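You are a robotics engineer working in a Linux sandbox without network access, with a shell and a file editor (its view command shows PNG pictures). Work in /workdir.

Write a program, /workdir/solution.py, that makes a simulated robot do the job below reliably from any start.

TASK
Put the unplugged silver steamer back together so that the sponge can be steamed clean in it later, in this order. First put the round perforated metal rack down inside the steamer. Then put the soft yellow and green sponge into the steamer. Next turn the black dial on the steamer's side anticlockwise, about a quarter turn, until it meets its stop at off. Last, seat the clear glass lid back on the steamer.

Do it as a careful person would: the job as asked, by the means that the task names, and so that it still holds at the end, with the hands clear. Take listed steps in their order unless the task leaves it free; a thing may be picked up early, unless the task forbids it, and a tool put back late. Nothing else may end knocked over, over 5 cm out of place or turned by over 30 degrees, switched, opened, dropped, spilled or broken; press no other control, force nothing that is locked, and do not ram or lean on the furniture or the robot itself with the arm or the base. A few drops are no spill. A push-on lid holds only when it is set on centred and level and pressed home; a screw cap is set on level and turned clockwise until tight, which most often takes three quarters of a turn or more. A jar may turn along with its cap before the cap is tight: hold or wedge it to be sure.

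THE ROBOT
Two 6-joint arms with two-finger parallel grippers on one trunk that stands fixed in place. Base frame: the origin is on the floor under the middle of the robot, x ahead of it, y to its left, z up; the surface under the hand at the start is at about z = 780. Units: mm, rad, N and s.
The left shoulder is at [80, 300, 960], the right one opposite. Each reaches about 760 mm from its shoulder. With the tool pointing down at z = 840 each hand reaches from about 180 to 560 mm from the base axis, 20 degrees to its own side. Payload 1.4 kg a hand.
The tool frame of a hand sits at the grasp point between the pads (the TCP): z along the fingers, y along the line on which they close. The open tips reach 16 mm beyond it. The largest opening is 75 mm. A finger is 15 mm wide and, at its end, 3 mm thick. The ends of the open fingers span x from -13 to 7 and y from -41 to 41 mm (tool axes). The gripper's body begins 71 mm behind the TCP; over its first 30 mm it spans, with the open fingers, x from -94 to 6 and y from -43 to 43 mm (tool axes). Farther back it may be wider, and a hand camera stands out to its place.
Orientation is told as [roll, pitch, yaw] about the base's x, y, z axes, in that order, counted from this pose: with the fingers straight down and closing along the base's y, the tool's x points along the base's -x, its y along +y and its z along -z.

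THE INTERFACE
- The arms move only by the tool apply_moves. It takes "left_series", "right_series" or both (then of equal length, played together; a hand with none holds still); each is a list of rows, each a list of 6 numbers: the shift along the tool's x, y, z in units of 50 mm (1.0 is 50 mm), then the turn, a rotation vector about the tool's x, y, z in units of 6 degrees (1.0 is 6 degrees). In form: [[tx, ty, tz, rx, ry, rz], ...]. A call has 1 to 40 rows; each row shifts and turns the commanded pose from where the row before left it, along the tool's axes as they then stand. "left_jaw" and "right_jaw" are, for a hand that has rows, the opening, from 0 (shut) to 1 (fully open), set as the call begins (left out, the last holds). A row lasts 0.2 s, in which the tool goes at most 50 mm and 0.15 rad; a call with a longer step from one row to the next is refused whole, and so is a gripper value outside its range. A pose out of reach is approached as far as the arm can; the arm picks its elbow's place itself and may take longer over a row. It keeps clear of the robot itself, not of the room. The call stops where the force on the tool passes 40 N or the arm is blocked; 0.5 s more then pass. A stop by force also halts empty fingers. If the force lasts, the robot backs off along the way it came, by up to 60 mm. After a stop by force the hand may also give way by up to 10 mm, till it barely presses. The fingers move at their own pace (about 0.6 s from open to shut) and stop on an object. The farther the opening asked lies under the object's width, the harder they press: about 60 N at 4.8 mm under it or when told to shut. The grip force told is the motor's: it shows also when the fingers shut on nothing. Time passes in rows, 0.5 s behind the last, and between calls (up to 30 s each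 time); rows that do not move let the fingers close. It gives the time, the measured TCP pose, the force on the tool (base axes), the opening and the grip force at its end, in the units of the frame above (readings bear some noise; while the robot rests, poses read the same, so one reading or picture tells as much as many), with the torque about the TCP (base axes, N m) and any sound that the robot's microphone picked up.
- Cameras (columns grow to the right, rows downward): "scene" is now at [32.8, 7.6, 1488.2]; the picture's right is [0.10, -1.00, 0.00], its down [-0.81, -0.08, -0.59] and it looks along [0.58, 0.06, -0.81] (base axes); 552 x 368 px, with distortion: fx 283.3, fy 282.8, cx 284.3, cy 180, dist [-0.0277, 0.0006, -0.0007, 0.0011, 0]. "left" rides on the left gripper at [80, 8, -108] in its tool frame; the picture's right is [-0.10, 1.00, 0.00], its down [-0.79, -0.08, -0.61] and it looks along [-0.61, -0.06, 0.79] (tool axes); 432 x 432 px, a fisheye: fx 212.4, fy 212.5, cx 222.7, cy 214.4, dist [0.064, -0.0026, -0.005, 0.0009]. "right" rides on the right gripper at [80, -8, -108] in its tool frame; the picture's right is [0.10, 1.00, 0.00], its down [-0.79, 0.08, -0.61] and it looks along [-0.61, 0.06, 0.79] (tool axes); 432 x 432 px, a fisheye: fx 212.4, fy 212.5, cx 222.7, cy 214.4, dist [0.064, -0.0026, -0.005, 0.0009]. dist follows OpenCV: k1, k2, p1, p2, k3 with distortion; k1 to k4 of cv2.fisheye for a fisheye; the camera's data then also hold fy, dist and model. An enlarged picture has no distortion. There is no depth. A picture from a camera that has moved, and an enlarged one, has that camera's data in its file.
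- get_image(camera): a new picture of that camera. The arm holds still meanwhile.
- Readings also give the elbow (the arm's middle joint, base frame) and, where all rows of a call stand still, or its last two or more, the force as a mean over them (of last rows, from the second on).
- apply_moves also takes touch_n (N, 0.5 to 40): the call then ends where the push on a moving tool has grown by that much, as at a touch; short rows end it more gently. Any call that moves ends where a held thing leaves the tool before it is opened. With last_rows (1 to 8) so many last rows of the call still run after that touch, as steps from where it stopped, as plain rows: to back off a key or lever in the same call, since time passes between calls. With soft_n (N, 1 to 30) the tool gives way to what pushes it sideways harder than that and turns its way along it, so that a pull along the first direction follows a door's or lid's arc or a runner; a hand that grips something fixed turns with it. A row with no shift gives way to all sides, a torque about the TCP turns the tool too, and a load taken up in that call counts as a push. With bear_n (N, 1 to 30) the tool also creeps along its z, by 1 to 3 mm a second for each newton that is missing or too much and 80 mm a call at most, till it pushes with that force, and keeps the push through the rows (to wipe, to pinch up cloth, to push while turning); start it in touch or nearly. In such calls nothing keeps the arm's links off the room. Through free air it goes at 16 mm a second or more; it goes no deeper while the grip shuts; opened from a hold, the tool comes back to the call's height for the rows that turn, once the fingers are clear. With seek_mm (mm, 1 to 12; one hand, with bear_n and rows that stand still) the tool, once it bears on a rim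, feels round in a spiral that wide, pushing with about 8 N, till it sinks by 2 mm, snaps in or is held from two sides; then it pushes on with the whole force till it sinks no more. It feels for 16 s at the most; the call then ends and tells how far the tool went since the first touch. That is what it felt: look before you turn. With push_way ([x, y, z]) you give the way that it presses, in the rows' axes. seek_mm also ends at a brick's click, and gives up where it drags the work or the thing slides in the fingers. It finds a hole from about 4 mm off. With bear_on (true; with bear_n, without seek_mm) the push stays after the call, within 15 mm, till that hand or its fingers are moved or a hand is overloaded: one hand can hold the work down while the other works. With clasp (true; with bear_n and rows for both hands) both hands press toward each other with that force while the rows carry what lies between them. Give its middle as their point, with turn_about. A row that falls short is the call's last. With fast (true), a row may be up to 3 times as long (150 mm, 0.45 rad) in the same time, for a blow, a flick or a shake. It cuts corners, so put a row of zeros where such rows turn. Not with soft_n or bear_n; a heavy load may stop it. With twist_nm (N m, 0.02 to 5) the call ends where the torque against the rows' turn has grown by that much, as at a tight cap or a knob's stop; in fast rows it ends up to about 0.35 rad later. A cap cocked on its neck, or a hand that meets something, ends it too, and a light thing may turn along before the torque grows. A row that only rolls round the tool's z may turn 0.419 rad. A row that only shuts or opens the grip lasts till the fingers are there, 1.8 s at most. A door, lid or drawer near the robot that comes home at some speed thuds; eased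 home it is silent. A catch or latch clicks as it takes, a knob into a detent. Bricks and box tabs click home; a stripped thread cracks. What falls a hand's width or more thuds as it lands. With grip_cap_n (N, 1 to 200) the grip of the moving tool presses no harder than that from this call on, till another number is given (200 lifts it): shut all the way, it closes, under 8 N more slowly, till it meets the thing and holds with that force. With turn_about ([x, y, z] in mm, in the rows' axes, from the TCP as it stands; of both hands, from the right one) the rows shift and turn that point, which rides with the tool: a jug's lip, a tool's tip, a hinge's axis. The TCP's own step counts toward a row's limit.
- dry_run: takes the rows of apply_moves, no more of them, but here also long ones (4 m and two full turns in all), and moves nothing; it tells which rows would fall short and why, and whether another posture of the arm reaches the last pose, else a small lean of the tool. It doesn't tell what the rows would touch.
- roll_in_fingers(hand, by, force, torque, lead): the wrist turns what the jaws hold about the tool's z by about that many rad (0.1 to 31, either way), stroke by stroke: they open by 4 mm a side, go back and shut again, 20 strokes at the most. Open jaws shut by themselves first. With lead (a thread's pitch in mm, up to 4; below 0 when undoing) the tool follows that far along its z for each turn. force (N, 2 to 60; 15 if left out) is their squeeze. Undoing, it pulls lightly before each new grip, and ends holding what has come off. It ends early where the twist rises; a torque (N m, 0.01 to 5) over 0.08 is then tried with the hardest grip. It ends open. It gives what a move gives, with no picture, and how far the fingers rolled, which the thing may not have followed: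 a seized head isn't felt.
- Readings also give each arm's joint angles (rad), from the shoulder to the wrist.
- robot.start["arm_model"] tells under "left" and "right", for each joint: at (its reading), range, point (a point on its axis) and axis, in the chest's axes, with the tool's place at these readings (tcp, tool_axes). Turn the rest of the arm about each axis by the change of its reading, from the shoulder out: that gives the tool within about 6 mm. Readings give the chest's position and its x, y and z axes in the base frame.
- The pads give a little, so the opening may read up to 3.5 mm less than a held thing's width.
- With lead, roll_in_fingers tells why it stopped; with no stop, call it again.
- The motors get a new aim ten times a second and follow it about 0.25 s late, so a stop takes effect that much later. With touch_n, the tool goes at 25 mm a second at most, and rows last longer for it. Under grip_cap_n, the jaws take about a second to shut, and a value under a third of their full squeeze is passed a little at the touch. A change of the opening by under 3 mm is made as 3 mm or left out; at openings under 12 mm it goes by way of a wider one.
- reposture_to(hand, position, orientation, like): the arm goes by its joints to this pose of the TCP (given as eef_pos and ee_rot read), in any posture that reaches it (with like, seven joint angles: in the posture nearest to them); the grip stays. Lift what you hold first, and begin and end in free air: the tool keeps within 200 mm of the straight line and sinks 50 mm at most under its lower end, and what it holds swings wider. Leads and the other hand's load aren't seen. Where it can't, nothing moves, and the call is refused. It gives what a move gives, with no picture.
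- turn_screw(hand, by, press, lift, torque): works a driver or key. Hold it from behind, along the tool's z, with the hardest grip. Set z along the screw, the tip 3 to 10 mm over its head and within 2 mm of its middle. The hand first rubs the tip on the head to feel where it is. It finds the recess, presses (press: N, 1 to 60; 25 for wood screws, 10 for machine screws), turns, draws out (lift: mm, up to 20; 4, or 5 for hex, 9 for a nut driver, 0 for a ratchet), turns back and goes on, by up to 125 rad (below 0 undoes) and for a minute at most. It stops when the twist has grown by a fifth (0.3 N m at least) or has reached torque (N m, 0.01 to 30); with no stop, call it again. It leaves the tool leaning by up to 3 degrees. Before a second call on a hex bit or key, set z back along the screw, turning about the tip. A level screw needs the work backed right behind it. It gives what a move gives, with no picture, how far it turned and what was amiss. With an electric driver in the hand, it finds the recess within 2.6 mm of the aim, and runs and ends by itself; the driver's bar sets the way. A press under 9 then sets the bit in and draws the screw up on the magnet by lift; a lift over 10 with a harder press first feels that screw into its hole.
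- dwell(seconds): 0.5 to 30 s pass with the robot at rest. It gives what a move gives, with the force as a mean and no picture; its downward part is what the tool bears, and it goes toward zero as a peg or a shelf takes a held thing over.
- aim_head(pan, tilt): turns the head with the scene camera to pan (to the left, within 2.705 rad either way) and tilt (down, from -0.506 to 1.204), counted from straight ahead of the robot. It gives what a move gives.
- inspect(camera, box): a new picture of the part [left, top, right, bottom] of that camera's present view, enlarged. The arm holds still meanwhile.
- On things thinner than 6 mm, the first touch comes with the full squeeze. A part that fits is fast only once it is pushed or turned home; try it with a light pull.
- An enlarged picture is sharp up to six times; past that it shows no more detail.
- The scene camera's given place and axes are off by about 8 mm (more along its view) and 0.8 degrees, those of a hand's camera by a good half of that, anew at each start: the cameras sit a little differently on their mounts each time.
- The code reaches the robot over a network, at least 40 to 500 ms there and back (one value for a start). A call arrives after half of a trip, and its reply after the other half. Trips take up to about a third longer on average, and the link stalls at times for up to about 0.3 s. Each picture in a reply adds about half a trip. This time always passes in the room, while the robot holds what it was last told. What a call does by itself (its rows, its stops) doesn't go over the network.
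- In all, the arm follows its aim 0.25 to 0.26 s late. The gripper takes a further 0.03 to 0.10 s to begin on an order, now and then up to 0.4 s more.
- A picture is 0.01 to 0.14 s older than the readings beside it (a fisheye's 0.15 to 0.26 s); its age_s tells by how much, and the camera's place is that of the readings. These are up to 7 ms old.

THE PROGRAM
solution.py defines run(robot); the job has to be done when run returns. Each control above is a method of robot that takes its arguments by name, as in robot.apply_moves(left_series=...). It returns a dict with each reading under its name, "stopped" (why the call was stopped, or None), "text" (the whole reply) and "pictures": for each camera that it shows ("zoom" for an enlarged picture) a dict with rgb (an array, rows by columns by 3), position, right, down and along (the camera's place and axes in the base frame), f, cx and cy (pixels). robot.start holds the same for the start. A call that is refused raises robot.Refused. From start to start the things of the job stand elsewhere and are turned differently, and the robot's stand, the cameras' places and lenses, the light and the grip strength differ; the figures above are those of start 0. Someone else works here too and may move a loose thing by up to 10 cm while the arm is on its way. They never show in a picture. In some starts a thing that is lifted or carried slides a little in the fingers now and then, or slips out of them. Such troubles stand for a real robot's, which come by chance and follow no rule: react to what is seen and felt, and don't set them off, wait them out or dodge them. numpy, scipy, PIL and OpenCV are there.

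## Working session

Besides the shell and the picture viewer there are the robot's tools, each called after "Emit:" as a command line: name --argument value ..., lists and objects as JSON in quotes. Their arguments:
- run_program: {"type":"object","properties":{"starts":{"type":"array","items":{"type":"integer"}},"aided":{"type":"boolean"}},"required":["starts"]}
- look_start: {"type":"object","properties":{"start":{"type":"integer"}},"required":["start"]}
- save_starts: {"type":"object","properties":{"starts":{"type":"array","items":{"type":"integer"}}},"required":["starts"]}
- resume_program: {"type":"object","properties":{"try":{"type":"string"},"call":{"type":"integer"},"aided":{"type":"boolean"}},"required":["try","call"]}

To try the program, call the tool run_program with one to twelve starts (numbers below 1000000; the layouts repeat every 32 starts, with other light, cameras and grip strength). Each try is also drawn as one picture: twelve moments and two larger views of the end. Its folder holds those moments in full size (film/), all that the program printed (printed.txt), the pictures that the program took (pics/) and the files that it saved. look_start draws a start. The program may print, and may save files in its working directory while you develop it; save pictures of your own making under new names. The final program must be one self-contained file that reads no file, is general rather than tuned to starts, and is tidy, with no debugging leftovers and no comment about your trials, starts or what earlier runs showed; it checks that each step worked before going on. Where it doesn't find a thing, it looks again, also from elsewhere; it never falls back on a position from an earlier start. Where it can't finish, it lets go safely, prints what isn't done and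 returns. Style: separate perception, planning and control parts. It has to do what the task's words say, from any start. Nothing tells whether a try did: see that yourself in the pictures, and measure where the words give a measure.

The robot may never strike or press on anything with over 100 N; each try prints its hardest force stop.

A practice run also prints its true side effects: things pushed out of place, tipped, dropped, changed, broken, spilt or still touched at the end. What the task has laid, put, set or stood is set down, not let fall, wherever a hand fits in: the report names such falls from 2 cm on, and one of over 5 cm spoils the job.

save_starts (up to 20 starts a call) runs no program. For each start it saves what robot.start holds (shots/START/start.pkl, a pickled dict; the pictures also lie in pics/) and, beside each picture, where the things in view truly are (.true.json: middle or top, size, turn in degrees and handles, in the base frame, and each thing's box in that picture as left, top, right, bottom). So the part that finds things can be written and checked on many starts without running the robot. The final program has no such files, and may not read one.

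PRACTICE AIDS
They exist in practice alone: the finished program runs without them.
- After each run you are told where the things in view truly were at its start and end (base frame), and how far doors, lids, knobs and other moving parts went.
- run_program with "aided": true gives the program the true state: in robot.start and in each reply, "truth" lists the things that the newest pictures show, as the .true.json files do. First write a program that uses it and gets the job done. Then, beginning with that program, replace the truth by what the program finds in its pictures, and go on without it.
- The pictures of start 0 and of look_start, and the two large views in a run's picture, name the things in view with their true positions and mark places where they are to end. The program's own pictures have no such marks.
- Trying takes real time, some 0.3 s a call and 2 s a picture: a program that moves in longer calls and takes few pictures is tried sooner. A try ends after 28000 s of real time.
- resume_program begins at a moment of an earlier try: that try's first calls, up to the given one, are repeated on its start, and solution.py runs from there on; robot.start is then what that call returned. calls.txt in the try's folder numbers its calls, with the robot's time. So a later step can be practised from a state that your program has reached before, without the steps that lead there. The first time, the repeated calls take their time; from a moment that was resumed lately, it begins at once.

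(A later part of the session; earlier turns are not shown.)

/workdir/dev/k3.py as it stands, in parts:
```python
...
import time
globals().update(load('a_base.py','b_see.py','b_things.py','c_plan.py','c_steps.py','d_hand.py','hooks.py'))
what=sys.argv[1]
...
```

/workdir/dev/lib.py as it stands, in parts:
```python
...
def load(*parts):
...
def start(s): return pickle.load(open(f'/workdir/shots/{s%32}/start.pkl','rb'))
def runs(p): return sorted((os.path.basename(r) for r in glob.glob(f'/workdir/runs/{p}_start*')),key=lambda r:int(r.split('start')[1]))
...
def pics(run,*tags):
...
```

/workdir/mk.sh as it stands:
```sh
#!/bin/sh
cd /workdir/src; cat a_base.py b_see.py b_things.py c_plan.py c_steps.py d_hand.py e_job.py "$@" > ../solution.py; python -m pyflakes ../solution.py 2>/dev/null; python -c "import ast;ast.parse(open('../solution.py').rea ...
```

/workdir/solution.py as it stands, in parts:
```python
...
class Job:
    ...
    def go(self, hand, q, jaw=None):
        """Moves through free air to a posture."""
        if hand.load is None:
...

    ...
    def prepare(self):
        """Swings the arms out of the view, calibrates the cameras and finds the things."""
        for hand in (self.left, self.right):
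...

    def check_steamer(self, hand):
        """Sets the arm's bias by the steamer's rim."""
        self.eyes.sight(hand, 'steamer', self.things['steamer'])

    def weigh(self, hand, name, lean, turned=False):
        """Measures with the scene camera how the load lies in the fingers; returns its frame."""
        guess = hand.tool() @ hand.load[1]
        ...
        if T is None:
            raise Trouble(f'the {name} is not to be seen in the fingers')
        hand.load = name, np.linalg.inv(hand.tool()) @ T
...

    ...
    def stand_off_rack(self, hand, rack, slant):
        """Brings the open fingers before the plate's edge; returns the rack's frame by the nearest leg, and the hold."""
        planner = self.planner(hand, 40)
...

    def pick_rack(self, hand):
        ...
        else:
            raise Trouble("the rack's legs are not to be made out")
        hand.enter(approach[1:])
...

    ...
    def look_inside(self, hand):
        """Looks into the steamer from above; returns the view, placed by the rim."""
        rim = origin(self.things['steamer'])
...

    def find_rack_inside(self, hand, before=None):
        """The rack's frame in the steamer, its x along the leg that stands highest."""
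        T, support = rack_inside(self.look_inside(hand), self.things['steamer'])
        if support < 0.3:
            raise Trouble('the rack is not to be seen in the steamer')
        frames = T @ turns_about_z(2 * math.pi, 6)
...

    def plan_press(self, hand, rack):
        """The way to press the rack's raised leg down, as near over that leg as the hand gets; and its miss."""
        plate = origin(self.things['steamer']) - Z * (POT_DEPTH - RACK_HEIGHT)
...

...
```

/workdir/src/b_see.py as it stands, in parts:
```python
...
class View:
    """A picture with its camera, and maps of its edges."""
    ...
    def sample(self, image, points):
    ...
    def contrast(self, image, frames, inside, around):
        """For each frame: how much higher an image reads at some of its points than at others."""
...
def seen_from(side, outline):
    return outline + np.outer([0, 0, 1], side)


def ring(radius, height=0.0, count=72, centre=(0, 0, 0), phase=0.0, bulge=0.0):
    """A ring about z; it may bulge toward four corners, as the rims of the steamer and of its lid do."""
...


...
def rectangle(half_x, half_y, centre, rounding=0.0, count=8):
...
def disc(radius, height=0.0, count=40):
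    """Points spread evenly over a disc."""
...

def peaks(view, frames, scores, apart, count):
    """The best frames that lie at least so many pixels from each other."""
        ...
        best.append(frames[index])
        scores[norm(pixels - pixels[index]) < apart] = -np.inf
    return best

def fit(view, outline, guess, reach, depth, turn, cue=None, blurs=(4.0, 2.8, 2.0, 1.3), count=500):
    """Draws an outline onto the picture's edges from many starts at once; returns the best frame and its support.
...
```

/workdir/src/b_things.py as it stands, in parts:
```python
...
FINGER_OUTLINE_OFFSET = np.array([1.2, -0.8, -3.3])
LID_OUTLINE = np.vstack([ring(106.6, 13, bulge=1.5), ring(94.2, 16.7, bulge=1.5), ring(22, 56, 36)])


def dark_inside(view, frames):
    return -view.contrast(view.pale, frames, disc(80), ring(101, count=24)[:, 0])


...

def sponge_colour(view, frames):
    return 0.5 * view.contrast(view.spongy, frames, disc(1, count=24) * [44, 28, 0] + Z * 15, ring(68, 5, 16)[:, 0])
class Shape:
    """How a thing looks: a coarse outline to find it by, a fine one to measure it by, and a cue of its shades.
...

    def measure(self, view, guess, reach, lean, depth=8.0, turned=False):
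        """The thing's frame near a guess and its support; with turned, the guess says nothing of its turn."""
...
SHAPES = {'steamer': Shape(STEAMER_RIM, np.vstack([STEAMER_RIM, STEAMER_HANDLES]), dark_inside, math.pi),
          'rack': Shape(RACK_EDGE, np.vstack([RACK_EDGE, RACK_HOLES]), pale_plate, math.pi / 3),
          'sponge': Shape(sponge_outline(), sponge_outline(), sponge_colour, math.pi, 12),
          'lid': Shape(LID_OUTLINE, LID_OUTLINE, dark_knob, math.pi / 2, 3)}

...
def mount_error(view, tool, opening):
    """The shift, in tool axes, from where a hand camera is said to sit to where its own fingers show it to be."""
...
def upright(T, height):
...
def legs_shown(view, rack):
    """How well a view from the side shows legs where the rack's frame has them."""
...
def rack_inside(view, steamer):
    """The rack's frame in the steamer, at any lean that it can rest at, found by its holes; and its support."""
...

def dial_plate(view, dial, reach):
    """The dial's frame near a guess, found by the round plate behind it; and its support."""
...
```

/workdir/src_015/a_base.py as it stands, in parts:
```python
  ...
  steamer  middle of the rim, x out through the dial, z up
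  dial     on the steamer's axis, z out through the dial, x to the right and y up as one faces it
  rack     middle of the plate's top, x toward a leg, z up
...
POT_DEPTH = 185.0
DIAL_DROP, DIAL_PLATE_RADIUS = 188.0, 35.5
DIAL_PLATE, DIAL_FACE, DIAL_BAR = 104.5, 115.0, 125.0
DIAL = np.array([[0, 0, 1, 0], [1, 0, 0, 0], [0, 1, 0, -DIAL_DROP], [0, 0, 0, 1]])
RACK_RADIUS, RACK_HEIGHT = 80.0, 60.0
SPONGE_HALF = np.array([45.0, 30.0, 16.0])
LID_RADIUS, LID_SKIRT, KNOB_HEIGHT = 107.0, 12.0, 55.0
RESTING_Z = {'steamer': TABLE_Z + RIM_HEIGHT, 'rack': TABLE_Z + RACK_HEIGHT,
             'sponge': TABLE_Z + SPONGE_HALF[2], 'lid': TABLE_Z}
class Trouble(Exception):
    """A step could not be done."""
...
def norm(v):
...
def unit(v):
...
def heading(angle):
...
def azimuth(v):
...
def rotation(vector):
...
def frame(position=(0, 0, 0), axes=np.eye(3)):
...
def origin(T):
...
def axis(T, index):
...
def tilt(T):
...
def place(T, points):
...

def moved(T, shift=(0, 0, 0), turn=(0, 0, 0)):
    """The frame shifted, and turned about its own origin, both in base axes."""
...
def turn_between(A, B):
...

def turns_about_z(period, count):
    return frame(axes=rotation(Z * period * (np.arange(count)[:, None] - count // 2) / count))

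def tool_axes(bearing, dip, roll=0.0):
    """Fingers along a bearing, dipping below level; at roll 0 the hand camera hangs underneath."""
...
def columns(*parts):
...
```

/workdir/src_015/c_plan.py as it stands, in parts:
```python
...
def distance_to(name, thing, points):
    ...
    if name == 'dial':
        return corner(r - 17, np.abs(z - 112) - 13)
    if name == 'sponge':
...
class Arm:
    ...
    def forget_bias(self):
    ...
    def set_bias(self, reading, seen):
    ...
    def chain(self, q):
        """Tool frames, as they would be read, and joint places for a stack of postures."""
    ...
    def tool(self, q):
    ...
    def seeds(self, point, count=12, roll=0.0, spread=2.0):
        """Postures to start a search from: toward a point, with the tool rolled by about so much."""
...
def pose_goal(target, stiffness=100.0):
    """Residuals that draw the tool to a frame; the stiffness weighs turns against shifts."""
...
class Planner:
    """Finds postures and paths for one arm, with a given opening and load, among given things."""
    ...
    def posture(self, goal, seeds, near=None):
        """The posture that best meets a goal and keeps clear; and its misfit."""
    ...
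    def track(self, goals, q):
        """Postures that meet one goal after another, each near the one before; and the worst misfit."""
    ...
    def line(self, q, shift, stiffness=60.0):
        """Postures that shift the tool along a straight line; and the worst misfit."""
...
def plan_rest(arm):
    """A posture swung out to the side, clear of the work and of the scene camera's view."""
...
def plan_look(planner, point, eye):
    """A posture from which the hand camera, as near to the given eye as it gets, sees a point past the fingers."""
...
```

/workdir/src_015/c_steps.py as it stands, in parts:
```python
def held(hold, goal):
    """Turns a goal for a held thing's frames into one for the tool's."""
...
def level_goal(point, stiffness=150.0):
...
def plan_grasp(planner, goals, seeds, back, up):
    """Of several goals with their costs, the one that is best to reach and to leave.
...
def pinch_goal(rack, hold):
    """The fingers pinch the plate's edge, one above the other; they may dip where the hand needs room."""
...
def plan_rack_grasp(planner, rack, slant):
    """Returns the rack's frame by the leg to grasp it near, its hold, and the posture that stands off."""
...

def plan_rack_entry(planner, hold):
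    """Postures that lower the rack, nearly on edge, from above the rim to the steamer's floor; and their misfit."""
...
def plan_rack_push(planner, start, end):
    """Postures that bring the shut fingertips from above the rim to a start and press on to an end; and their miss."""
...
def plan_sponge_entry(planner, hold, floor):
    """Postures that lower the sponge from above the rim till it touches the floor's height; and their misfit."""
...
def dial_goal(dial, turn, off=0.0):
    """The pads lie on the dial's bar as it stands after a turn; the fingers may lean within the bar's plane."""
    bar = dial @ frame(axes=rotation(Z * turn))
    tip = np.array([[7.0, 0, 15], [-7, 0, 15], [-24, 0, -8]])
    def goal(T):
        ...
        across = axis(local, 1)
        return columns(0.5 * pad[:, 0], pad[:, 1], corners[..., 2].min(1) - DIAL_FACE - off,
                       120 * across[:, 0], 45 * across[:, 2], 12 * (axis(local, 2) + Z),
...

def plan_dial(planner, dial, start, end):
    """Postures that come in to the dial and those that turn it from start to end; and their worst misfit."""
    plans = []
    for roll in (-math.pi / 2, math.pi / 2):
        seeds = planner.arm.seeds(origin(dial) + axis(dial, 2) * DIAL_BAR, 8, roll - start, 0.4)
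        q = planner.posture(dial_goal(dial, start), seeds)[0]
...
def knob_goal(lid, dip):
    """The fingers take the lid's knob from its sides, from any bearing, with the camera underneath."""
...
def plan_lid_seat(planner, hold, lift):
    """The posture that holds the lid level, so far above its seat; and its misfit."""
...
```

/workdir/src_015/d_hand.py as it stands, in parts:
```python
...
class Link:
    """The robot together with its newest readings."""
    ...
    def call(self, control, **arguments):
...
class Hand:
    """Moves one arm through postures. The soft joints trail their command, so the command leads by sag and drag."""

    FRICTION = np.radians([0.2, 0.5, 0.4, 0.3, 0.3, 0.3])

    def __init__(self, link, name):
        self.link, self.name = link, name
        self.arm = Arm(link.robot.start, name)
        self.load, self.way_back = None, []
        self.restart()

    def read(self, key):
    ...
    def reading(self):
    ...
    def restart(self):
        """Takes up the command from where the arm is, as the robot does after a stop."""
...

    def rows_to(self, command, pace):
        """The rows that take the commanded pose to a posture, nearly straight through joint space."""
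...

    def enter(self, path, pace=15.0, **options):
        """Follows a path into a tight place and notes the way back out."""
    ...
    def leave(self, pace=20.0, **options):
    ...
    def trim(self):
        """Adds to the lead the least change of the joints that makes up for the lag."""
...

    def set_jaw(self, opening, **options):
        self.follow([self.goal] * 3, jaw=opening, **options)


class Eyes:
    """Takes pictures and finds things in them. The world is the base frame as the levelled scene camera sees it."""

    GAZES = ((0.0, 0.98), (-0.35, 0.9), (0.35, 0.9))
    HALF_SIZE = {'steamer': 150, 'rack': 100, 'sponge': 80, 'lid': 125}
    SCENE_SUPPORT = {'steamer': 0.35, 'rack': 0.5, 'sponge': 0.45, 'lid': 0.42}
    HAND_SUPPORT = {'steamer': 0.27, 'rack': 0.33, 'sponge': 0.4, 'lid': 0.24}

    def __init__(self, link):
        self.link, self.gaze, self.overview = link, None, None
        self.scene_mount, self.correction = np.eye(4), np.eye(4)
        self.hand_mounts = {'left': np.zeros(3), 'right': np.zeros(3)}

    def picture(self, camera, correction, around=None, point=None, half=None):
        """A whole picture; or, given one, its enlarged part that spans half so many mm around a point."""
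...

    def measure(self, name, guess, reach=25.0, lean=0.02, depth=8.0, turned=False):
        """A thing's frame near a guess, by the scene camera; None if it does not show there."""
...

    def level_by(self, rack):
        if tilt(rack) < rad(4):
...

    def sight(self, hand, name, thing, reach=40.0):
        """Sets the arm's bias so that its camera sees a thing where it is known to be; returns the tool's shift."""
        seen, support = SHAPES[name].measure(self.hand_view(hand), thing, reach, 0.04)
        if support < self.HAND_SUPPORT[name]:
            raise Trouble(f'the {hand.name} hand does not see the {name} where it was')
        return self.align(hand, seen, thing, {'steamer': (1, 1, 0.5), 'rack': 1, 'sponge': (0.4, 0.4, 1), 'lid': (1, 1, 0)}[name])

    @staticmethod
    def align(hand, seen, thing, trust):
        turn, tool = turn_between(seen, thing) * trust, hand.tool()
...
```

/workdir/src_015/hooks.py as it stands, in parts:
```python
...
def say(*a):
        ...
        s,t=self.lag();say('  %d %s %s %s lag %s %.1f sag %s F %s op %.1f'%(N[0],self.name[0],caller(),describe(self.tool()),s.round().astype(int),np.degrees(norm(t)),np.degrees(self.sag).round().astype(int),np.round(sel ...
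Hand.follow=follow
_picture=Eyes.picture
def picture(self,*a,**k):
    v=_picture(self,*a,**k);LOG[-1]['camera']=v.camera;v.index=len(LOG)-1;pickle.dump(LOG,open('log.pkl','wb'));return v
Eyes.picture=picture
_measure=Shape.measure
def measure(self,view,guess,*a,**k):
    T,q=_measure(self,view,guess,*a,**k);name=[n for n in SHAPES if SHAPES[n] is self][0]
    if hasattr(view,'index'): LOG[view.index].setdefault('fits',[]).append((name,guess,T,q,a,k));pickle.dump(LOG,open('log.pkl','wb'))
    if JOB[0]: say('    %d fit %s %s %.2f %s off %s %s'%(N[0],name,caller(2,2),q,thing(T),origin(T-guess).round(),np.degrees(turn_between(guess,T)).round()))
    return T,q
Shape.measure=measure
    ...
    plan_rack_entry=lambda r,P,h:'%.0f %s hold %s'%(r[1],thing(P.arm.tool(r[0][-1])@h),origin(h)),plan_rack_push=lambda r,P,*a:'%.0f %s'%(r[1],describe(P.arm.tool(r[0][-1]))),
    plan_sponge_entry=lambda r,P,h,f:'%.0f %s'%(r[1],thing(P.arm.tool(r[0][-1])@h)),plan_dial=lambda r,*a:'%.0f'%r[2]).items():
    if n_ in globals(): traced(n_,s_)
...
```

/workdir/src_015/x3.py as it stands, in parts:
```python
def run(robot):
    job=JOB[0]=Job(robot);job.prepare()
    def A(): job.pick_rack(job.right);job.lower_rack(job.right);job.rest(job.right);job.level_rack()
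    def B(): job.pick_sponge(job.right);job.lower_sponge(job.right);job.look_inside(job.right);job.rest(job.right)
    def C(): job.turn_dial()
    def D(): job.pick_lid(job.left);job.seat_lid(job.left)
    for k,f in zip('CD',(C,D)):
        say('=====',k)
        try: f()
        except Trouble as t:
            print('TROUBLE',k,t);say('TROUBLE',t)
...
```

```bash
cd /workdir/src; python - <<'E'
def sub(p,*pairs):
    s=open(p).read()
    for a,b in pairs:
        if isinstance(a,tuple):
            i=s.index(a[0]);j=s.index(a[1],i) if a[1] else len(s);s=s[:i]+b+s[j:]
        else:
            assert a in s,(p,a);s=s.replace(a,b)
    open(p,'w').write(s)
import inspect
open('/workdir/dev/ed.py','w').write('''def sub(p,*pairs):
    p='/workdir/src/'+p;s=open(p).read()
    for a,b in pairs:
        if isinstance(a,tuple):
            i=s.index(a[0]);j=s.index(a[1],i) if a[1] else len(s);s=s[:i]+b+s[j:]
        else:
            assert a in s,(p,a);s=s.replace(a,b)
    open(p,'w').write(s)
''')
sub('a_base.py',("104.5, 115.0, 125.0","102.0, 115.0, 125.0"),
("def turns_about_z(period, count):\n    return frame(axes=rotation(Z * period * (np.arange(count)[:, None] - count // 2) / count))",
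 "def spin(angle):\n    return frame(axes=rotation(np.multiply.outer(angle, Z)))\n\n\ndef turns_about_z(period, count):\n    return spin(period * (np.arange(count) - count // 2) / count)"),
("def moved(T,","def apart(A, B):\n    \"\"\"The level distance between two frames.\"\"\"\n    return norm(origin(A - B)[..., :2])\n\n\ndef moved(T,"))
sub('b_see.py',("def ring(radius,","def seen_from_inside(outline):\n    return seen_from(-unit(outline[:, 0] * [1, 1, 0]), outline)\n\n\ndef ring(radius,"),
("    return outline + np.outer([0, 0, 1], side)","    return np.stack(np.broadcast_arrays(outline[:, 0], outline[:, 1], side), 1)"),
("def peaks(view, frames, scores, apart, count):","def peaks(view, frames, scores, spacing, count):"),("< apart]","< spacing]"))
sub('b_things.py',
("LID_OUTLINE = np.vstack([ring(106.6, 13, bulge=1.5), ring(94.2, 16.7, bulge=1.5), ring(22, 56, 36)])",
"""LID_RIM = np.vstack([ring(106.6, 13, bulge=1.5), ring(94.2, 16.7, phase=0.04, bulge=1.5),
                     seen_from_inside(ring(87, 6.5, 48, bulge=1.5))])
LID_OUTLINE = np.vstack([LID_RIM, ring(22, 56, 36)])
DIAL_OUTLINE = np.vstack([ring(DIAL_PLATE_RADIUS, DIAL_PLATE - DIAL_FACE, 60), ring(15.5, count=30),
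                          rectangle(16.2, 4.6, Z * (DIAL_BAR - DIAL_FACE), 1.5)])"""),
("reach=25.0","reach=25.0") if False else ("lean, depth=8.0, turned=False):","lean, depth=14.0, turned=False):"),
("          'lid': Shape(LID_OUTLINE, LID_OUTLINE, dark_knob, math.pi / 2, 3)}","          'lid': Shape(LID_OUTLINE, LID_OUTLINE, dark_knob, math.pi / 2, 3),\n          'held lid': Shape(LID_RIM, LID_RIM, None, math.pi / 2)}"),
(("def dial_plate(",None),'''def dial_seen(view, dial, reach):
    """The dial's frame near a guess, the turn of its bar anticlockwise from level, and their support."""
    face = dial @ frame(Z * DIAL_FACE)
    bar, support = max((fit(view, DIAL_OUTLINE, face @ spin(turn), reach, reach / 2, [0.1, 0.1, 0.14], count=200)
                        for turn in np.radians(range(-15, 106, 15))), key=lambda found: found[1])
    turn = azimuth(axis(np.linalg.inv(face) @ bar, 0))
    turns = turn + np.radians(range(-9, 10))
    zero = Y * 27.7 + Z * (DIAL_PLATE - DIAL_FACE)
    digit, beside = zero + ring(1, count=12)[:, 0] * [1.4, 2.3, 0], zero + np.array([3.2 * X, -3.2 * X, 0 * X])
    turn = turns[np.argmax(view.contrast(view.pale, bar @ spin(-turns), digit, beside))]
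    return bar @ spin(-turn) @ frame(-Z * DIAL_FACE), turn, support
'''))
sub('c_steps.py',("    bar = dial @ frame(axes=rotation(Z * turn))","    bar = dial @ spin(turn)"),
("corners[..., 2].min(1) - DIAL_FACE - off,","corners[..., 2].min(1) - DIAL_FACE - 1 - off,"))
sub('d_hand.py',
(("    def rows_to(self","    def enter(self"),'''    def rows_through(self, commands, pace):
        """The rows that take the commanded pose through postures, at up to pace mm a row and easing to a halt."""
        way = np.vstack([self.command, *np.linspace([self.command, *commands[:-1]], commands, 9, axis=1)[:, 1:]])
        tools = self.arm.chain(way)[0]
        turns = np.maximum(norm(turn_between(tools[:-1], tools[1:])), 0.7 * norm(np.diff(way, axis=0)))
        marks = np.cumsum(np.r_[0, np.maximum(norm(np.diff(origin(tools), axis=0)), max(200, pace / 0.12) * turns)])
        left = [0.0]
        while left[-1] <= marks[-1]:
            left.append(left[-1] + min(pace, 1.5 + 0.35 * left[-1]))
        aims = self.arm.chain(columns(*(np.interp(marks[-1] - left[-2::-1], marks, joint) for joint in way.T)))[0]
        steps = np.linalg.inv([self.aim, *aims[:-1]]) @ aims
        self.aim, self.command = aims[-1], way[-1]
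        return columns(origin(steps) / 50, turn_between(np.eye(4), steps) / rad(6))

    def play(self, rows, jaw=None, **options):
        if jaw is not None:
            options[f'{self.name}_jaw'] = float(np.clip(jaw / 75, 0, 1))
        try:
            for i in range(0, len(rows), 40):
                reply = self.link.call('apply_moves', **{f'{self.name}_series': rows[i:i + 40].tolist()}, **options)
                if reply['stopped'] or any('out of reach' in key for key in reply):
                    raise Trouble(f"the {self.name} arm fell short: {reply['stopped'] or 'out of reach'}")
        except Trouble:
            self.restart()
            raise

    def follow(self, path, pace=40.0, jaw=None, **options):
        """Runs through postures at up to pace mm a row."""
        commands = []
        for q in path:
            self.drag, self.goal = np.clip(self.drag + 2 * (q - self.goal), -self.FRICTION, self.FRICTION), q
            commands.append(np.clip(q + self.sag + self.drag, *self.arm.hard_limits))
        self.play(self.rows_through(commands, pace), jaw, **options)

'''),
(("    def set_jaw(self","class Eyes"),'''    def set_jaw(self, opening, **options):
        self.play(np.zeros((3, 6)), opening, **options)

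    def grip(self, force):
        """Shuts the fingers. A first, passing touch of the pads can stop the call; then it is taken up again."""
        goal, sag = self.goal, self.sag
        try:
            self.set_jaw(0, grip_cap_n=force)
        except Trouble:
            self.sag = sag
            self.follow([goal], 8.0)
            self.set_jaw(0, grip_cap_n=force)

    def holds(self, name):
        return self.GRIPS[name][0] < self.read('opening') < self.GRIPS[name][1]


'''),
("0.3, 0.3, 0.3])\n","0.3, 0.3, 0.3])\n    GRIPS = {'rack': (0.8, 6), 'sponge': (12, 67), 'dial': (5, 14), 'lid': (34, 50)}\n"),
("'lid': 125}","'lid': 125, 'held lid': 125}"),("'lid': 0.42}","'lid': 0.42, 'held lid': 0.3}"),
("lean=0.02, depth=8.0, turned","lean=0.04, depth=14.0, turned"),("thing, reach, 0.04)","thing, reach, 0.08, reach / 2)"),
("    def level_by(self",'''    def shifted(self, name, thing):
        """A thing's new frame, if it shows, even partly hidden, a little way off its known place; else None."""
        self.survey(self.GAZES[0])
        span = np.arange(-112, 113, 4.0)
        frames = moved(thing, np.array([[x, y, 0] for x in span for y in span]))
        best = frames[np.argmax(self.overview.support(frames, SHAPES[name].coarse, 1.3))]
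        T = self.measure(name, best, turned=True) if apart(best, thing) > 9 else None
        return T if T is not None and apart(T, thing) > 8 else None

    def level_by(self'''))
E
cat > e_job.py <<'E'


# ---------------------------------------------------------------- the job

class Job:
    """The steps of the job. Each looks how things stand and does what is missing, so it can be taken up again."""

    def __init__(self, robot):
        self.link = Link(robot)
        self.left, self.right = Hand(self.link, 'left'), Hand(self.link, 'right')
        self.eyes, self.things = Eyes(self.link), {}

    # ------------------------------------------------------------ shared moves

    def planner(self, hand, opening=None, without=None, margin=0.0):
        opening = hand.read('opening') if opening is None else opening
        return Planner(hand.arm, self.things, opening, hand.load, without, margin)

    def go(self, hand, q, jaw=None):
        """Moves through free air to a posture."""
        if hand.load is None:
            hand.sag = np.zeros(6)
        route = self.planner(hand, max(jaw or 0, hand.read('opening'))).route(hand.goal, q)
        hand.follow(route, 40.0 if hand.load is None else 25.0, jaw)

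    def rest(self, hand):
        hand.leave()
        hand.arm.forget_bias()
        home = plan_rest(hand.arm)
        if norm(hand.goal - home) > 0.01:
            self.go(hand, home)

    def note(self, name, T):
        before = axis(self.things[name], 0) if name in self.things else [-1, -0.4, 0]
        self.things[name] = upright(T, RESTING_Z[name])
        if name == 'steamer':
            self.things[name] = self.things[name] @ spin(math.pi * (axis(T, 0) @ before < 0))
            self.things['dial'] = self.things[name] @ DIAL

    def find(self, name):
        """Looks for a thing on the table; returns its frame, or None."""
        T = self.eyes.find(name)
        if T is not None:
            self.note(name, T)
            return self.things[name]
        if name == 'steamer':
            raise Trouble('the steamer is not to be seen')
        self.things.pop(name, None)
        return None

    def recheck(self, name):
        """Makes sure that nobody has moved a thing while the arm came near."""
        T = self.eyes.shifted(name, self.things[name])
        if T is not None:
            self.note(name, T)
            raise Trouble(f'the {name} has been moved')

    def check_steamer(self, hand):
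        """Sets the arm's bias by the steamer's rim."""
        self.eyes.sight(hand, 'steamer', self.things['steamer'])

    def take(self, hand, name, hold):
        """Notes a thing as the hand's load, if the fingers have closed on it."""
        if not hand.holds(name):
            raise Trouble(f'the fingers missed the {name}')
        hand.load, hand.way_back = (name, hold), []
        hand.source = self.things.pop(name), hand.goal

    def lift(self, hand, height):
        """Raises the load straight up; the command learns its weight on the way."""
        for part in (45, height - 45):
            hand.follow(Planner(hand.arm, {}, 45).line(hand.goal, Z * part)[0], 15.0)
            hand.trim()
        if not hand.holds(hand.load[0]):
            raise Trouble(f'the {hand.load[0]} has slipped out of the fingers')

    def weigh(self, hand, shape, reach, lean, turned=False):
        """Measures with the scene camera how the load lies in the fingers; returns its frame."""
        name, hold = hand.load
        T = self.eyes.measure(shape, hand.tool() @ hold, reach, lean, reach, turned)
        if T is None:
            raise Trouble(f'the {name} is not to be seen in the fingers')
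        hand.load = name, np.linalg.inv(hand.tool()) @ T
        return T

    def prepare(self):
        """Swings the arms out of the view, calibrates the cameras and finds the things."""
        for hand in (self.left, self.right):
            self.eyes.calibrate(hand, self.link.robot.start['pictures'][hand.name])
        for hand in (self.left, self.right):
            hand.follow(self.planner(hand).line(hand.goal, Z * 90)[0])
            self.rest(hand)
        rack = self.eyes.find('rack')
        if rack is not None:
            self.eyes.level_by(rack)
        for name in ('sponge', 'lid'):
            self.find(name)

    def recover(self):
        """Brings both hands clear of the work; they keep what they still hold."""
        for hand in (self.left, self.right):
            if hand.load is not None and not hand.holds(hand.load[0]):
                hand.load, hand.sag = None, np.zeros(6)
            if hand.load is None and hand.unclasp is not None:
                hand.set_jaw(hand.unclasp)
            hand.unclasp = None
            self.rest(hand)

    # ------------------------------------------------------------ the rack

    def put_rack(self):
        hand = self.right
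        self.find('steamer')
        if self.find('rack') is not None:
            hand.load = None
            self.pick_rack(hand)
        if hand.load is not None:
            self.lower_rack(hand)
            self.rest(hand)
        self.level_rack()

    def stand_off_rack(self, hand, rack, slant):
        """Brings the open fingers before the plate's edge; returns the rack's frame by the nearest leg, and the hold."""
        planner = self.planner(hand, 40, 'rack')
        rack, hold, ready = plan_rack_grasp(planner, rack, slant)
        self.go(hand, self.planner(hand, 40).line(ready, Z * 60)[0][-1], jaw=40)
        self.recheck('rack')
        self.eyes.sight(hand, 'rack', rack)
        hand.enter(plan_rack_approach(planner, rack, hold, hand.goal)[:1], 20.0)
        hand.settle()
        return rack, hold

    def pick_rack(self, hand):
        rack = self.things['rack']
        reach = norm((origin(self.things['steamer']) - hand.arm.points[1])[:2])
        slant = rad(np.interp(reach, [570, 645], [35, 55]))
        for _ in range(2):
            rack, hold = self.stand_off_rack(hand, rack, slant)
            view, other = self.eyes.hand_view(hand, origin(rack) - Z * 25, 75), rack @ spin(math.pi / 3)
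            if legs_shown(view, rack) >= legs_shown(view, other):
                break
            rack = other
            hand.leave()
        else:
            raise Trouble("the rack's legs are not to be made out")
        self.recheck('rack')
        planner = self.planner(hand, 40, 'rack')
        hand.unclasp = 40
        hand.enter(plan_rack_approach(planner, rack, hold, hand.goal)[1:])
        hand.settle()
        dip = -axis(hand.tool(), 2)[2]
        hand.follow(planner.line(hand.goal, Z * (2 + 70 * dip))[0], 3.0, jaw=0, grip_cap_n=200)
        hand.grip(200)
        self.take(hand, 'rack', hold)
        self.lift(hand, 80)

    def lower_rack(self, hand):
        hand.arm.forget_bias()
        self.go(hand, plan_rack_entry(self.planner(hand), hand.load[1])[0][0])
        self.recheck('steamer')
        for reach in (25.0, 10.0):
            hand.settle(4.0)
            self.check_steamer(hand)
            self.weigh(hand, 'rack', reach, 0.15, turned=True)
            path = plan_rack_entry(self.planner(hand), hand.load[1])[0]
            hand.follow(path[:1], 15.0)
        for part in (path[1:3], path[3:6], path[6:9], path[9:]):
            hand.trim()
            hand.enter(part, 12.0)
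        hand.trim()
        hand.follow(self.planner(hand, without='steamer').line(hand.goal, -Z * 8)[0], 6.0)
        hand.load, hand.unclasp = None, None
        hand.set_jaw(14)
        hand.set_jaw(28)
        hand.leave(12.0)

    def look_inside(self, hand):
        """Looks into the steamer from above; returns the view, placed by the rim."""
        rim = origin(self.things['steamer'])
        self.go(hand, plan_look(self.planner(hand, 0, margin=25.0), rim - Z * 70, rim + Z * 190)[0], jaw=0)
        self.check_steamer(hand)
        return self.eyes.hand_view(hand, rim - Z * 90, 125)

    def find_rack_inside(self, hand, before=None):
        """The rack's frame in the steamer, its x along the leg that stands highest."""
        T, support = rack_inside(self.look_inside(hand), self.things['steamer'])
        if support < 0.3:
            raise Trouble('the rack is not to be seen in the steamer')
        frames = T @ turns_about_z(2 * math.pi, 6)
        if before is not None and tilt(T) < rad(35):
            frames = frames[np.argmax(axis(frames, 0) @ axis(before, 0))] @ turns_about_z(2 * math.pi, 3)
        return frames[np.argmax(axis(frames, 0)[:, 2])]

    def plan_press(self, hand, rack):
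        """The way to press the rack's raised leg down, as near over that leg as the hand gets; and its miss."""
        plate = origin(self.things['steamer']) - Z * (POT_DEPTH - RACK_HEIGHT)
        for out in (48, 56, 65):
            path, miss = plan_rack_push(self.planner(hand, 0), origin(rack) + axis(rack, 0) * out,
                                        plate + heading(azimuth(axis(rack, 0))) * out)
            if miss < 2:
                break
        return path, miss

    def level_rack(self):
        """Presses the leaning rack down onto its feet with the shut fingers."""
        hand = self.left
        rack = self.find_rack_inside(hand)
        for attempt in range(3):
            if tilt(rack) < rad(6):
                break
            other = self.right if hand is self.left else self.left
            if self.plan_press(other, rack)[1] < self.plan_press(hand, rack)[1] - 4:
                self.rest(hand)
                hand, rack = other, self.find_rack_inside(other, rack)
            self.go(hand, self.plan_press(hand, rack)[0][0], jaw=0)
            self.check_steamer(hand)
            path = self.plan_press(hand, rack)[0]
            hand.enter(path[:5], 20.0)
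            hand.trim()
            hand.enter(path[5:], 8.0)
            for _ in range(1 + attempt):
                hand.trim()
                hand.follow(self.planner(hand, 0, 'steamer').line(hand.goal, -Z * 3, 10.0)[0], 6.0)
            hand.sag = np.zeros(6)
            hand.leave()
            rack = self.find_rack_inside(hand, rack)
        self.rest(hand)
        if tilt(rack) >= rad(6):
            print(f'the rack still leans by {math.degrees(tilt(rack)):.0f} degrees')

    # ------------------------------------------------------------ the sponge

    def put_sponge(self):
        hand = self.right
        self.find('steamer')
        if self.find('sponge') is not None:
            hand.load = None
            self.pick_sponge(hand)
        if hand.load is not None:
            self.lower_sponge(hand)
        inside = sponge_inside(self.look_inside(hand), self.things['steamer'])
        self.rest(hand)
        if inside < 0.3:
            raise Trouble('the sponge is not to be seen in the steamer')

    def pick_sponge(self, hand):
        sponge = self.things['sponge']
        floor = origin(self.things['steamer'])[2] - POT_DEPTH + RACK_HEIGHT
        choices = []
        for hold in (sponge_hold(rad(dip)) for dip in (70, 82, 94, 106)):
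            inside = Planner(hand.arm, {'steamer': self.things['steamer']}, 68, ('sponge', hold))
            cost = 2 * plan_sponge_entry(inside, hold, floor)[1]
            choices += [(end, hold, cost) for end in sponge @ turns_about_z(2 * math.pi, 2)]
        choices.sort(key=lambda choice: choice[2])
        goals = [(pose_goal(end @ np.linalg.inv(hold)), cost) for end, hold, cost in choices]
        planner = self.planner(hand, 75, 'sponge')
        index, _, ready = plan_grasp(planner, goals, hand.arm.seeds(origin(sponge), 8), 0, 80)
        sponge, hold, _ = choices[index]

        def above(*lifts):
            return planner.track([pose_goal(moved(sponge @ np.linalg.inv(hold), Z * lift)) for lift in lifts], hand.goal)[0]

        self.go(hand, ready, jaw=75)
        self.recheck('sponge')
        self.eyes.sight(hand, 'sponge', sponge)
        hand.enter(above(60, 38), 20.0)
        hand.settle()
        self.eyes.sight(hand, 'sponge', sponge, 15.0)
        hand.follow(above(33), 10.0)
        hand.settle()
        hand.unclasp = 75
        hand.enter(above(15, 0), 10.0)
        hand.settle(3.0, 1)
        hand.grip(15)
        self.take(hand, 'sponge', hold)
        self.lift(hand, 80)

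    def lower_sponge(self, hand):
        floor = origin(self.things['steamer'])[2] - POT_DEPTH + RACK_HEIGHT + 5
        hand.arm.forget_bias()
        self.go(hand, plan_sponge_entry(self.planner(hand, 68), hand.load[1], floor)[0][0])
        self.recheck('steamer')
        hand.settle(4.0)
        self.check_steamer(hand)
        T, support = SHAPES['sponge'].measure(self.eyes.hand_view(hand), hand.tool() @ hand.load[1], 15.0, 0.25, 8.0)
        if support > 0.35:
            hand.load = 'sponge', np.linalg.inv(hand.tool()) @ T
        path = plan_sponge_entry(self.planner(hand, 68), hand.load[1], floor)[0]
        hand.follow(path[:1], 15.0)
        for part in (path[1:3], path[3:6], path[6:]):
            hand.trim()
            hand.enter(part, 15.0)
        hand.settle(3.0, 1)
        hand.load, hand.unclasp = None, None
        hand.set_jaw(68)
        hand.leave(15.0)

    # ------------------------------------------------------------ the dial

    def read_dial(self, hand, reach):
        """Sets the arm's bias by the dial; returns the turn of its bar."""
        dial, face = self.things['dial'], frame(Z * DIAL_FACE)
        seen, turn, support = dial_seen(self.eyes.hand_view(hand, origin(dial @ face), 40 + reach), dial, reach)
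        if support < 0.3:
            raise Trouble(f'the {hand.name} hand does not see the dial')
        self.eyes.align(hand, seen @ face, dial @ face, 0.7)
        return turn

    def turn_dial(self):
        self.find('steamer')
        dial, end = self.things['dial'], DIAL_OFF + rad(12)
        plans = {hand: plan_dial(self.planner(hand, 24, 'dial'), dial, 0.0, end) for hand in (self.right, self.left)}
        hand = min(plans, key=lambda hand: plans[hand][2])
        planner = self.planner(hand, 24, 'dial')
        self.go(hand, planner.line(plans[hand][0][0], Z * 50 + axis(dial, 2) * 15)[0][-1], jaw=24)
        self.recheck('steamer')
        turn = self.read_dial(hand, 40.0)
        for _ in range(3):
            if turn > DIAL_OFF - rad(4):
                return self.rest(hand)
            hand.enter(plan_dial(planner, dial, turn, end)[0][:1])
            hand.settle()
            entry, turning, _ = plan_dial(planner, dial, self.read_dial(hand, 12.0), end)
            hand.enter(entry[1:2])
            hand.settle()
            hand.unclasp = 24
            hand.enter(entry[2:], 8.0)
            hand.settle(2.5, 1)
            hand.grip(30)
            if not hand.holds('dial'):
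                raise Trouble("the fingers missed the dial's bar")
            hand.way_back = planner.line(turning[-2], axis(dial, 2) * 30 + Z * 8)[0]
            hand.follow(turning[1:], 15.0)
            hand.follow(turning[-2:-1], 15.0)
            hand.set_jaw(24)
            hand.unclasp = None
            hand.leave(15.0)
            hand.follow(planner.line(hand.goal, axis(dial, 2) * 15 + Z * 50)[0], 20.0)
            turn = self.read_dial(hand, 25.0)
        raise Trouble('the dial does not go to its stop')

    # ------------------------------------------------------------ the lid

    def seat(self):
        return moved(self.things['steamer'], -Z * LID_SKIRT)

    def put_lid(self):
        hand = self.left
        self.find('steamer')
        if self.find('lid') is not None:
            hand.load = None
            self.pick_lid(hand)
        if hand.load is not None:
            self.seat_lid(hand)
        self.rest(hand)
        self.eyes.survey(self.eyes.GAZES[0])
        self.eyes.measure('lid', self.seat(), lean=0.1, turned=True)

    def pick_lid(self, hand):
        lid, goals = self.things['lid'], []
        for dip in np.radians([25, 32, 39, 46, 53]):
            hold = np.linalg.inv(frame(Z * KNOB_HEIGHT, tool_axes(0.0, dip)))
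            seat = plan_lid_seat(Planner(hand.arm, {'steamer': self.things['steamer']}, 45), hold, 90)[1]
            goals.append((knob_goal(lid, dip), 2 * seat + 10 * abs(dip - rad(36))))
        planner = self.planner(hand, 70, 'lid')
        index, _, ready = plan_grasp(planner, goals, hand.arm.seeds(origin(lid), 8, 0.0, 0.5), 55, 20)

        def approach():
            grasp = planner.posture(goals[index][0], hand.goal, near=hand.goal)[0]
            return planner.line(grasp, Z * 10 - 45 * axis(hand.arm.tool(grasp), 2))[0][::-1] + [grasp]

        self.go(hand, ready, jaw=70)
        self.recheck('lid')
        self.eyes.sight(hand, 'lid', lid)
        hand.enter(approach()[:1])
        hand.settle()
        self.eyes.sight(hand, 'lid', lid, 12.0)
        hand.unclasp = 70
        hand.enter(approach())
        hand.settle()
        hand.grip(200)
        self.take(hand, 'lid', np.linalg.inv(hand.tool()) @ lid)
        self.lift(hand, 100)

    def seat_lid(self, hand):
        hand.arm.forget_bias()
        self.go(hand, plan_lid_seat(self.planner(hand), hand.load[1], 70)[0])
        self.recheck('steamer')
        free, home = Planner(hand.arm, {}, 45), origin(self.seat())

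        def lower_to(*lifts):
            hand.follow(free.track([held(hand.load[1], level_goal(home + Z * lift)) for lift in lifts], hand.goal)[0], 6.0)

        for lift, reach, lean in ((45, 25.0, 0.17), (24, 10.0, 0.06), (20, 6.0, 0.04)):
            hand.settle(3.0)
            self.weigh(hand, 'held lid', reach, lean, turned=True)
            lower_to(lift)
        hand.settle(1.5)
        self.weigh(hand, 'held lid', 6.0, 0.04)
        lower_to(12, 0)
        self.weigh(hand, 'held lid', 8.0, 0.06)
        hand.sag = np.zeros(6)
        hand.follow([hand.goal], 6.0)
        self.weigh(hand, 'held lid', 8.0, 0.06)
        hand.load, hand.unclasp = None, None
        hand.set_jaw(70)
        self.things['lid'] = self.seat()
        hand.follow(free.line(hand.goal, Z * 25 - 60 * axis(hand.tool(), 2))[0], 15.0)


def attempt(job, step, tries=5):
    """Runs a step; after a trouble the hands come clear and it is taken up again. Returns whether it got done."""
    for number in range(tries):
        try:
            if number:
                job.recover()
            step()
            return True
        except Trouble as trouble:
            print(f'{step.__name__}: {trouble}')
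    return False
E
cd ../dev; python - <<'E'
from ed import sub
sub('a_base.py',("DIAL = np.array","DIAL_OFF = math.pi / 2\nDIAL = np.array"))
sub('d_hand.py',("        self.load, self.way_back = None, []\n","        self.load, self.source, self.unclasp, self.way_back = None, None, None, []\n"))
sub('c_steps.py',("def plan_rack_entry(",'''def plan_rack_approach(planner, rack, hold, q):
    """Postures that slide the open fingers, level, from 50 mm away over the plate's edge."""
    grasp = planner.posture(pinch_goal(rack, hold), q)[0]
    return planner.line(grasp, -50 * unit(axis(planner.arm.tool(grasp), 2) * [1, 1, 0]))[0][::-1] + [grasp]


def plan_rack_entry('''))
sub('b_things.py',("def dial_seen(",'''def sponge_inside(view, steamer):
    """How much of the sponge's colour shows on the rack in the steamer, in areas of the sponge's face."""
    plate = steamer @ frame(-Z * (POT_DEPTH - RACK_HEIGHT - SPONGE_HALF[2]))
    share = (view.sample(view.spongy, place(plate[None], disc(85, count=600))) > 0.4).mean()
    return float(share * math.pi * 85 ** 2 / (4 * SPONGE_HALF[0] * SPONGE_HALF[1]))


def dial_seen('''))
sub('hooks.py',("plan_dial=lambda r,*a:'%.0f'%r[2])","plan_dial=lambda r,*a:'%.0f'%r[2],sponge_inside=lambda r,*a:'%.2f'%r,dial_seen=lambda r,v,D,*a:'%.2f turn %.0f off %s %s'%(r[2],np.degrees(r[1]),origin((r[0]-D)@frame(Z*115)).round(),np.degrees(turn_between(D,r[0])).round()))"),
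("Hand.follow=follow\n","""Hand.follow=follow
_set_jaw=Hand.set_jaw
def set_jaw(self,*a,**k):
    try: _set_jaw(self,*a,**k)
    finally: say('  %d %s jaw %s %s op %.1f'%(N[0],self.name[0],caller(),describe(self.tool()),self.read('opening')))
Hand.set_jaw=set_jaw
_print=print
def print(*a,**k):
    _print(*a,**k)
    if 'file' not in k: say('PRINT',*a)
"""))
open('/workdir/src/x3.py','w').write('''def run(robot):
    job=JOB[0]=Job(robot);job.prepare()
    for step in (job.put_rack,job.put_sponge,job.turn_dial,job.put_lid):
        say('=====',step.__name__)
        if not attempt(job,step,3):
            print('FAILED',step.__name__)
            try: job.recover()
            except Trouble as t: print('stuck',t);return
            if job.right.load: return
''')
E
cd ..; ./mk.sh hooks.py x3.py; python - <<'E'
import sys;sys.path.insert(0,'/workdir/dev')
from lib import *
globals().update(load('a_base.py','b_see.py','b_things.py','c_plan.py','c_steps.py','d_hand.py'))
for r in runs('015'):
    for e,c in pics(r):
        if 'turn_dial' in e['tag'] and e['control']=='inspect':
            v=View(c);v.camera=e['camera'];D,t,q=dial_seen(v,e['things']['dial'],30.);print(r,e['n'],e['truth']['dial']['now']-120,'%.0f %.2f'%(np.degrees(t),q),np.degrees(turn_between(e['things']['dial'],D)))
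for e,c in pics('014_start3'):
    if 'look_inside' in e['tag'] and e['control']=='inspect':
        v=View(c);v.camera=e['camera'];T,q=rack_inside(v,e['things']['steamer']);print(e['n'],sponge_inside(v,e['things']['steamer']),q,np.degrees(tilt(T)),e['truth'].get('rack',{}).get('tilt'))
for s in (0,3,5,9):
    st=start(s)
    class R: start=st
    L=Link(R);
    for n in('left','right'):
        h=Hand(L,n);print(mount_error(View(st['pictures'][n]),h.reading(),75))
rows=h.rows_through([h.goal+.3,h.goal+[.8,0,.5,0,0,1]],40.);print(len(rows),norm(rows[:,:3]).max()*50,norm(rows[:,3:]).max()*rad(6));print(h.rows_through([h.command],15.))
E
```

```text
015_start0 19 0.0 -4 0.54 [1.4 4.8 3.8]
015_start0 22 0.0 81 0.45 [1.  7.  4.1]
015_start0 29 -8.200000000000003 108 0.43 [1.1 6.9 2.1]
015_start0 38 90.0 89 0.54 [0.7 2.9 4.2]
015_start0 41 90.0 91 0.65 [1.4 2.8 4.2]
015_start3 20 0.0 1 0.68 [-0.   0.1  0.2]
015_start3 23 0.0 5 0.53 [ 0.  -0.6  0.3]
015_start3 30 0.09999999999999432 1 0.52 [-0.   0.  -0.4]
51 0.04903890384422957 0.6242861661044035 43.96231581266016 46
56 0.007005557692032796 0.6830887765595407 48.145445693905216 46
66 0.014011115384065591 0.917993349017519 2.9005975715125576 0
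90 1.5552338076312808 0.6403850208629261 2.522665375188018 0
(array([ 0.3, -0.8,  2.4]), 0.809633731842041)
(array([-0.8, -1.3,  1.3]), 0.905618395124163)
(array([ 1.2,  0.4, -2.6]), 0.7931528091430664)
(array([ 4.4,  1.4, -4.4]), 0.8315057073320661)
(array([-2.9, -2.1,  2.1]), 0.8629463059561593)
(array([ 0.9, -4.4,  0.6]), 0.9173393249511719)
(array([-2.5, -1.9,  2.8]), 0.7096712248665946)
(array([1. , 1.3, 2. ]), 0.878488268171038)
23 29.443140145091856 0.12000268799766828
[[ 0.  0.  0. -0. -0. -0.]]
```

```bash
cd /workdir/dev; python - <<'E'
from ed import sub
sub('a_base.py',(("DIAL_DROP, DIAL_PLATE_RADIUS","RACK_RADIUS, RACK_HEIGHT"),"DIAL = np.array([[0, 0, 1, 115.0], [1, 0, 0, 0], [0, 1, 0, -188.0], [0, 0, 0, 1]])\nDIAL_OFF = math.pi / 2\n"),
("  dial     on the steamer's axis, z out through the dial, x to the right and y up as one faces it","  dial     middle of the face that bears the bar, z outward, x to the right and y up as one faces it"))
sub('b_things.py',(("DIAL_OUTLINE =","\n\ndef dark_inside"),"DIAL_OUTLINE = np.vstack([ring(35.5, -13, 60), ring(15.5, count=30), rectangle(16.2, 4.6, Z * 10, 1.5)])\n"),
("def sponge_colour(",'''def white_pointer(view, frames):
    stripe = np.linspace([8, 0, 10], [15, 0, 10], 4)
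    return view.contrast(view.pale, frames, stripe, np.vstack([stripe + 3 * Y, stripe - 3 * Y]))


def sponge_colour('''),
("          'held lid'","          'dial': Shape(DIAL_OUTLINE, DIAL_OUTLINE, None, math.pi),\n          'held lid'"),
(("def dial_seen(",None),'''def dial_turn(view, dial):
    """The turn of the dial's pointer anticlockwise from level, judged against the zero mark; and its support."""
    fits = [fit(view, DIAL_OUTLINE, dial @ spin(turn), 40.0, 20.0, [0.1, 0.1, 0.14], white_pointer)
            for turn in np.radians(range(-15, 106, 15))]
    bar, support = max(fits, key=lambda found: found[1] + white_pointer(view, found[0][None])[0])
    turns = azimuth(axis(np.linalg.inv(dial) @ bar, 0)) + np.radians(range(-9, 10))
    zero = np.array([0, 27.7, -13])
    digit, beside = zero + ring(1, count=12)[:, 0] * [1.4, 2.3, 0], zero + np.outer([-3.2, 0, 3.2], X)
    return turns[np.argmax(view.contrast(view.pale, bar @ spin(-turns), digit, beside))], support
'''))
sub('c_plan.py',("np.abs(z - 112) - 13","np.abs(z + 3) - 13"))
sub('c_steps.py',(" - DIAL_FACE - 1 - off"," - 1 - off"),("origin(dial) + axis(dial, 2) * DIAL_BAR,","origin(dial),"))
sub('d_hand.py',(("    def sight(self",None),'''    def sight(self, hand, name, thing, reach=40.0):
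        """Sets the arm's bias so that its camera sees a thing where it is known to be."""
        view = self.hand_view(hand, origin(thing), 40 + reach) if name == 'dial' else self.hand_view(hand)
        seen, support = SHAPES[name].measure(view, thing, reach, 0.08, reach / 2)
        if support < self.HAND_SUPPORT[name]:
            raise Trouble(f'the {hand.name} hand does not see the {name} where it was')
        turn = rotation(turn_between(seen, thing) * self.TURN_TRUST[name])
        hand.arm.set_bias(hand.reading(), frame(origin(thing), turn) @ frame(-origin(seen)) @ hand.tool())
'''),("'lid': 0.24}","'lid': 0.22, 'dial': 0.3}\n    TURN_TRUST = {'steamer': (1, 1, 0.5), 'rack': 1, 'sponge': (0.4, 0.4, 1), 'lid': (1, 1, 0), 'dial': 0.7}"))
sub('e_job.py',(("    def read_dial(","    # ------------------------------------------------------------ the lid"),'''    def read_dial(self, hand):
        """Looks at the dial from the front; returns the turn of its pointer."""
        dial = self.things['dial']
        eye = origin(dial) + axis(dial, 2) * 190 + Z * 70
        self.go(hand, plan_look(self.planner(hand, 24, margin=20.0), origin(dial), eye)[0], jaw=24)
        turn, support = dial_turn(self.eyes.hand_view(hand, origin(dial), 75), dial)
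        if support < 0.4:
            raise Trouble(f'the {hand.name} hand does not see the dial')
        return turn

    def turn_dial(self):
        self.find('steamer')
        hand = min((self.right, self.left), key=lambda hand: plan_dial(self.planner(hand, 24, 'dial'), self.things['dial'], 0.0)[2])
        for _ in range(3):
            turn = self.read_dial(hand)
            if turn > DIAL_OFF - rad(4):
                return self.rest(hand)
            self.twist(hand, turn)
        raise Trouble('the dial does not go to its stop')

    def twist(self, hand, turn):
        """Takes the dial by its bar, which stands at a turn, and turns it against the stop."""
        dial, planner = self.things['dial'], self.planner(hand, 24, 'dial')
        away = axis(dial, 2) * 15 + Z * 35
        self.go(hand, planner.line(plan_dial(planner, dial, turn)[0][0], away)[0][-1])
        self.recheck('steamer')
        for stage, reach in enumerate((35.0, 10.0)):
            self.eyes.sight(hand, 'dial', dial @ spin(turn), reach)
            entry, turning, _ = plan_dial(planner, dial, turn)
            hand.enter(entry[stage:stage + 1])
            hand.settle()
        hand.unclasp = 24
        hand.enter(entry[2:], 8.0)
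        hand.settle(2.5, 1)
        hand.grip(30)
        if not hand.holds('dial'):
            raise Trouble("the fingers missed the dial's bar")
        hand.way_back = planner.line(turning[-2], axis(dial, 2) * 30 + Z * 8)[0]
        hand.way_back += planner.line(hand.way_back[-1], away)[0]
        hand.follow(turning[1:], 15.0)
        hand.follow(turning[-2:-1], 15.0)
        hand.set_jaw(24)
        hand.unclasp = None
        hand.leave(15.0)

'''))
sub('c_steps.py',("def plan_dial(planner, dial, start, end):\n    \"\"\"Postures that come in to the dial and those that turn it from start to end; and their worst misfit.\"\"\"\n    plans = []",
"def plan_dial(planner, dial, start):\n    \"\"\"Postures that come in to the dial, those that turn it a little past its stop, and their worst misfit.\"\"\"\n    plans, end = [], DIAL_OFF + rad(12)"))
s=open('/workdir/src/hooks.py').read();i=s.index("dial_seen=lambda");j=s.index(").items():",i)
open('/workdir/src/hooks.py','w').write(s[:i]+"dial_turn=lambda r,*a:'%.2f turn %.0f'%(r[1],np.degrees(r[0]))"+s[j:])
E
cd ..; ./mk.sh hooks.py x3.py; python - <<'E'
import sys;sys.path.insert(0,'/workdir/dev')
from lib import *
globals().update(load('a_base.py','b_see.py','b_things.py','c_plan.py','c_steps.py','d_hand.py'))
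for r in runs('015'):
    for e,c in pics(r):
        if 'turn_dial' in e['tag'] and e['control']=='inspect':
            v=View(c);v.camera=e['camera'];t,q=dial_turn(v,e['things']['steamer']@DIAL);print(r,e['n'],e['truth']['dial']['now']-120,'%.0f %.2f'%(np.degrees(t),q))
E
```

```text
015_start0 19 0.0 1 0.53
015_start0 22 0.0 -11 0.15
015_start0 29 -8.200000000000003 -17 0.14
015_start0 38 90.0 89 0.54
015_start0 41 90.0 91 0.65
015_start3 20 0.0 0 0.67
015_start3 23 0.0 -2 0.52
015_start3 30 0.09999999999999432 1 0.52
```

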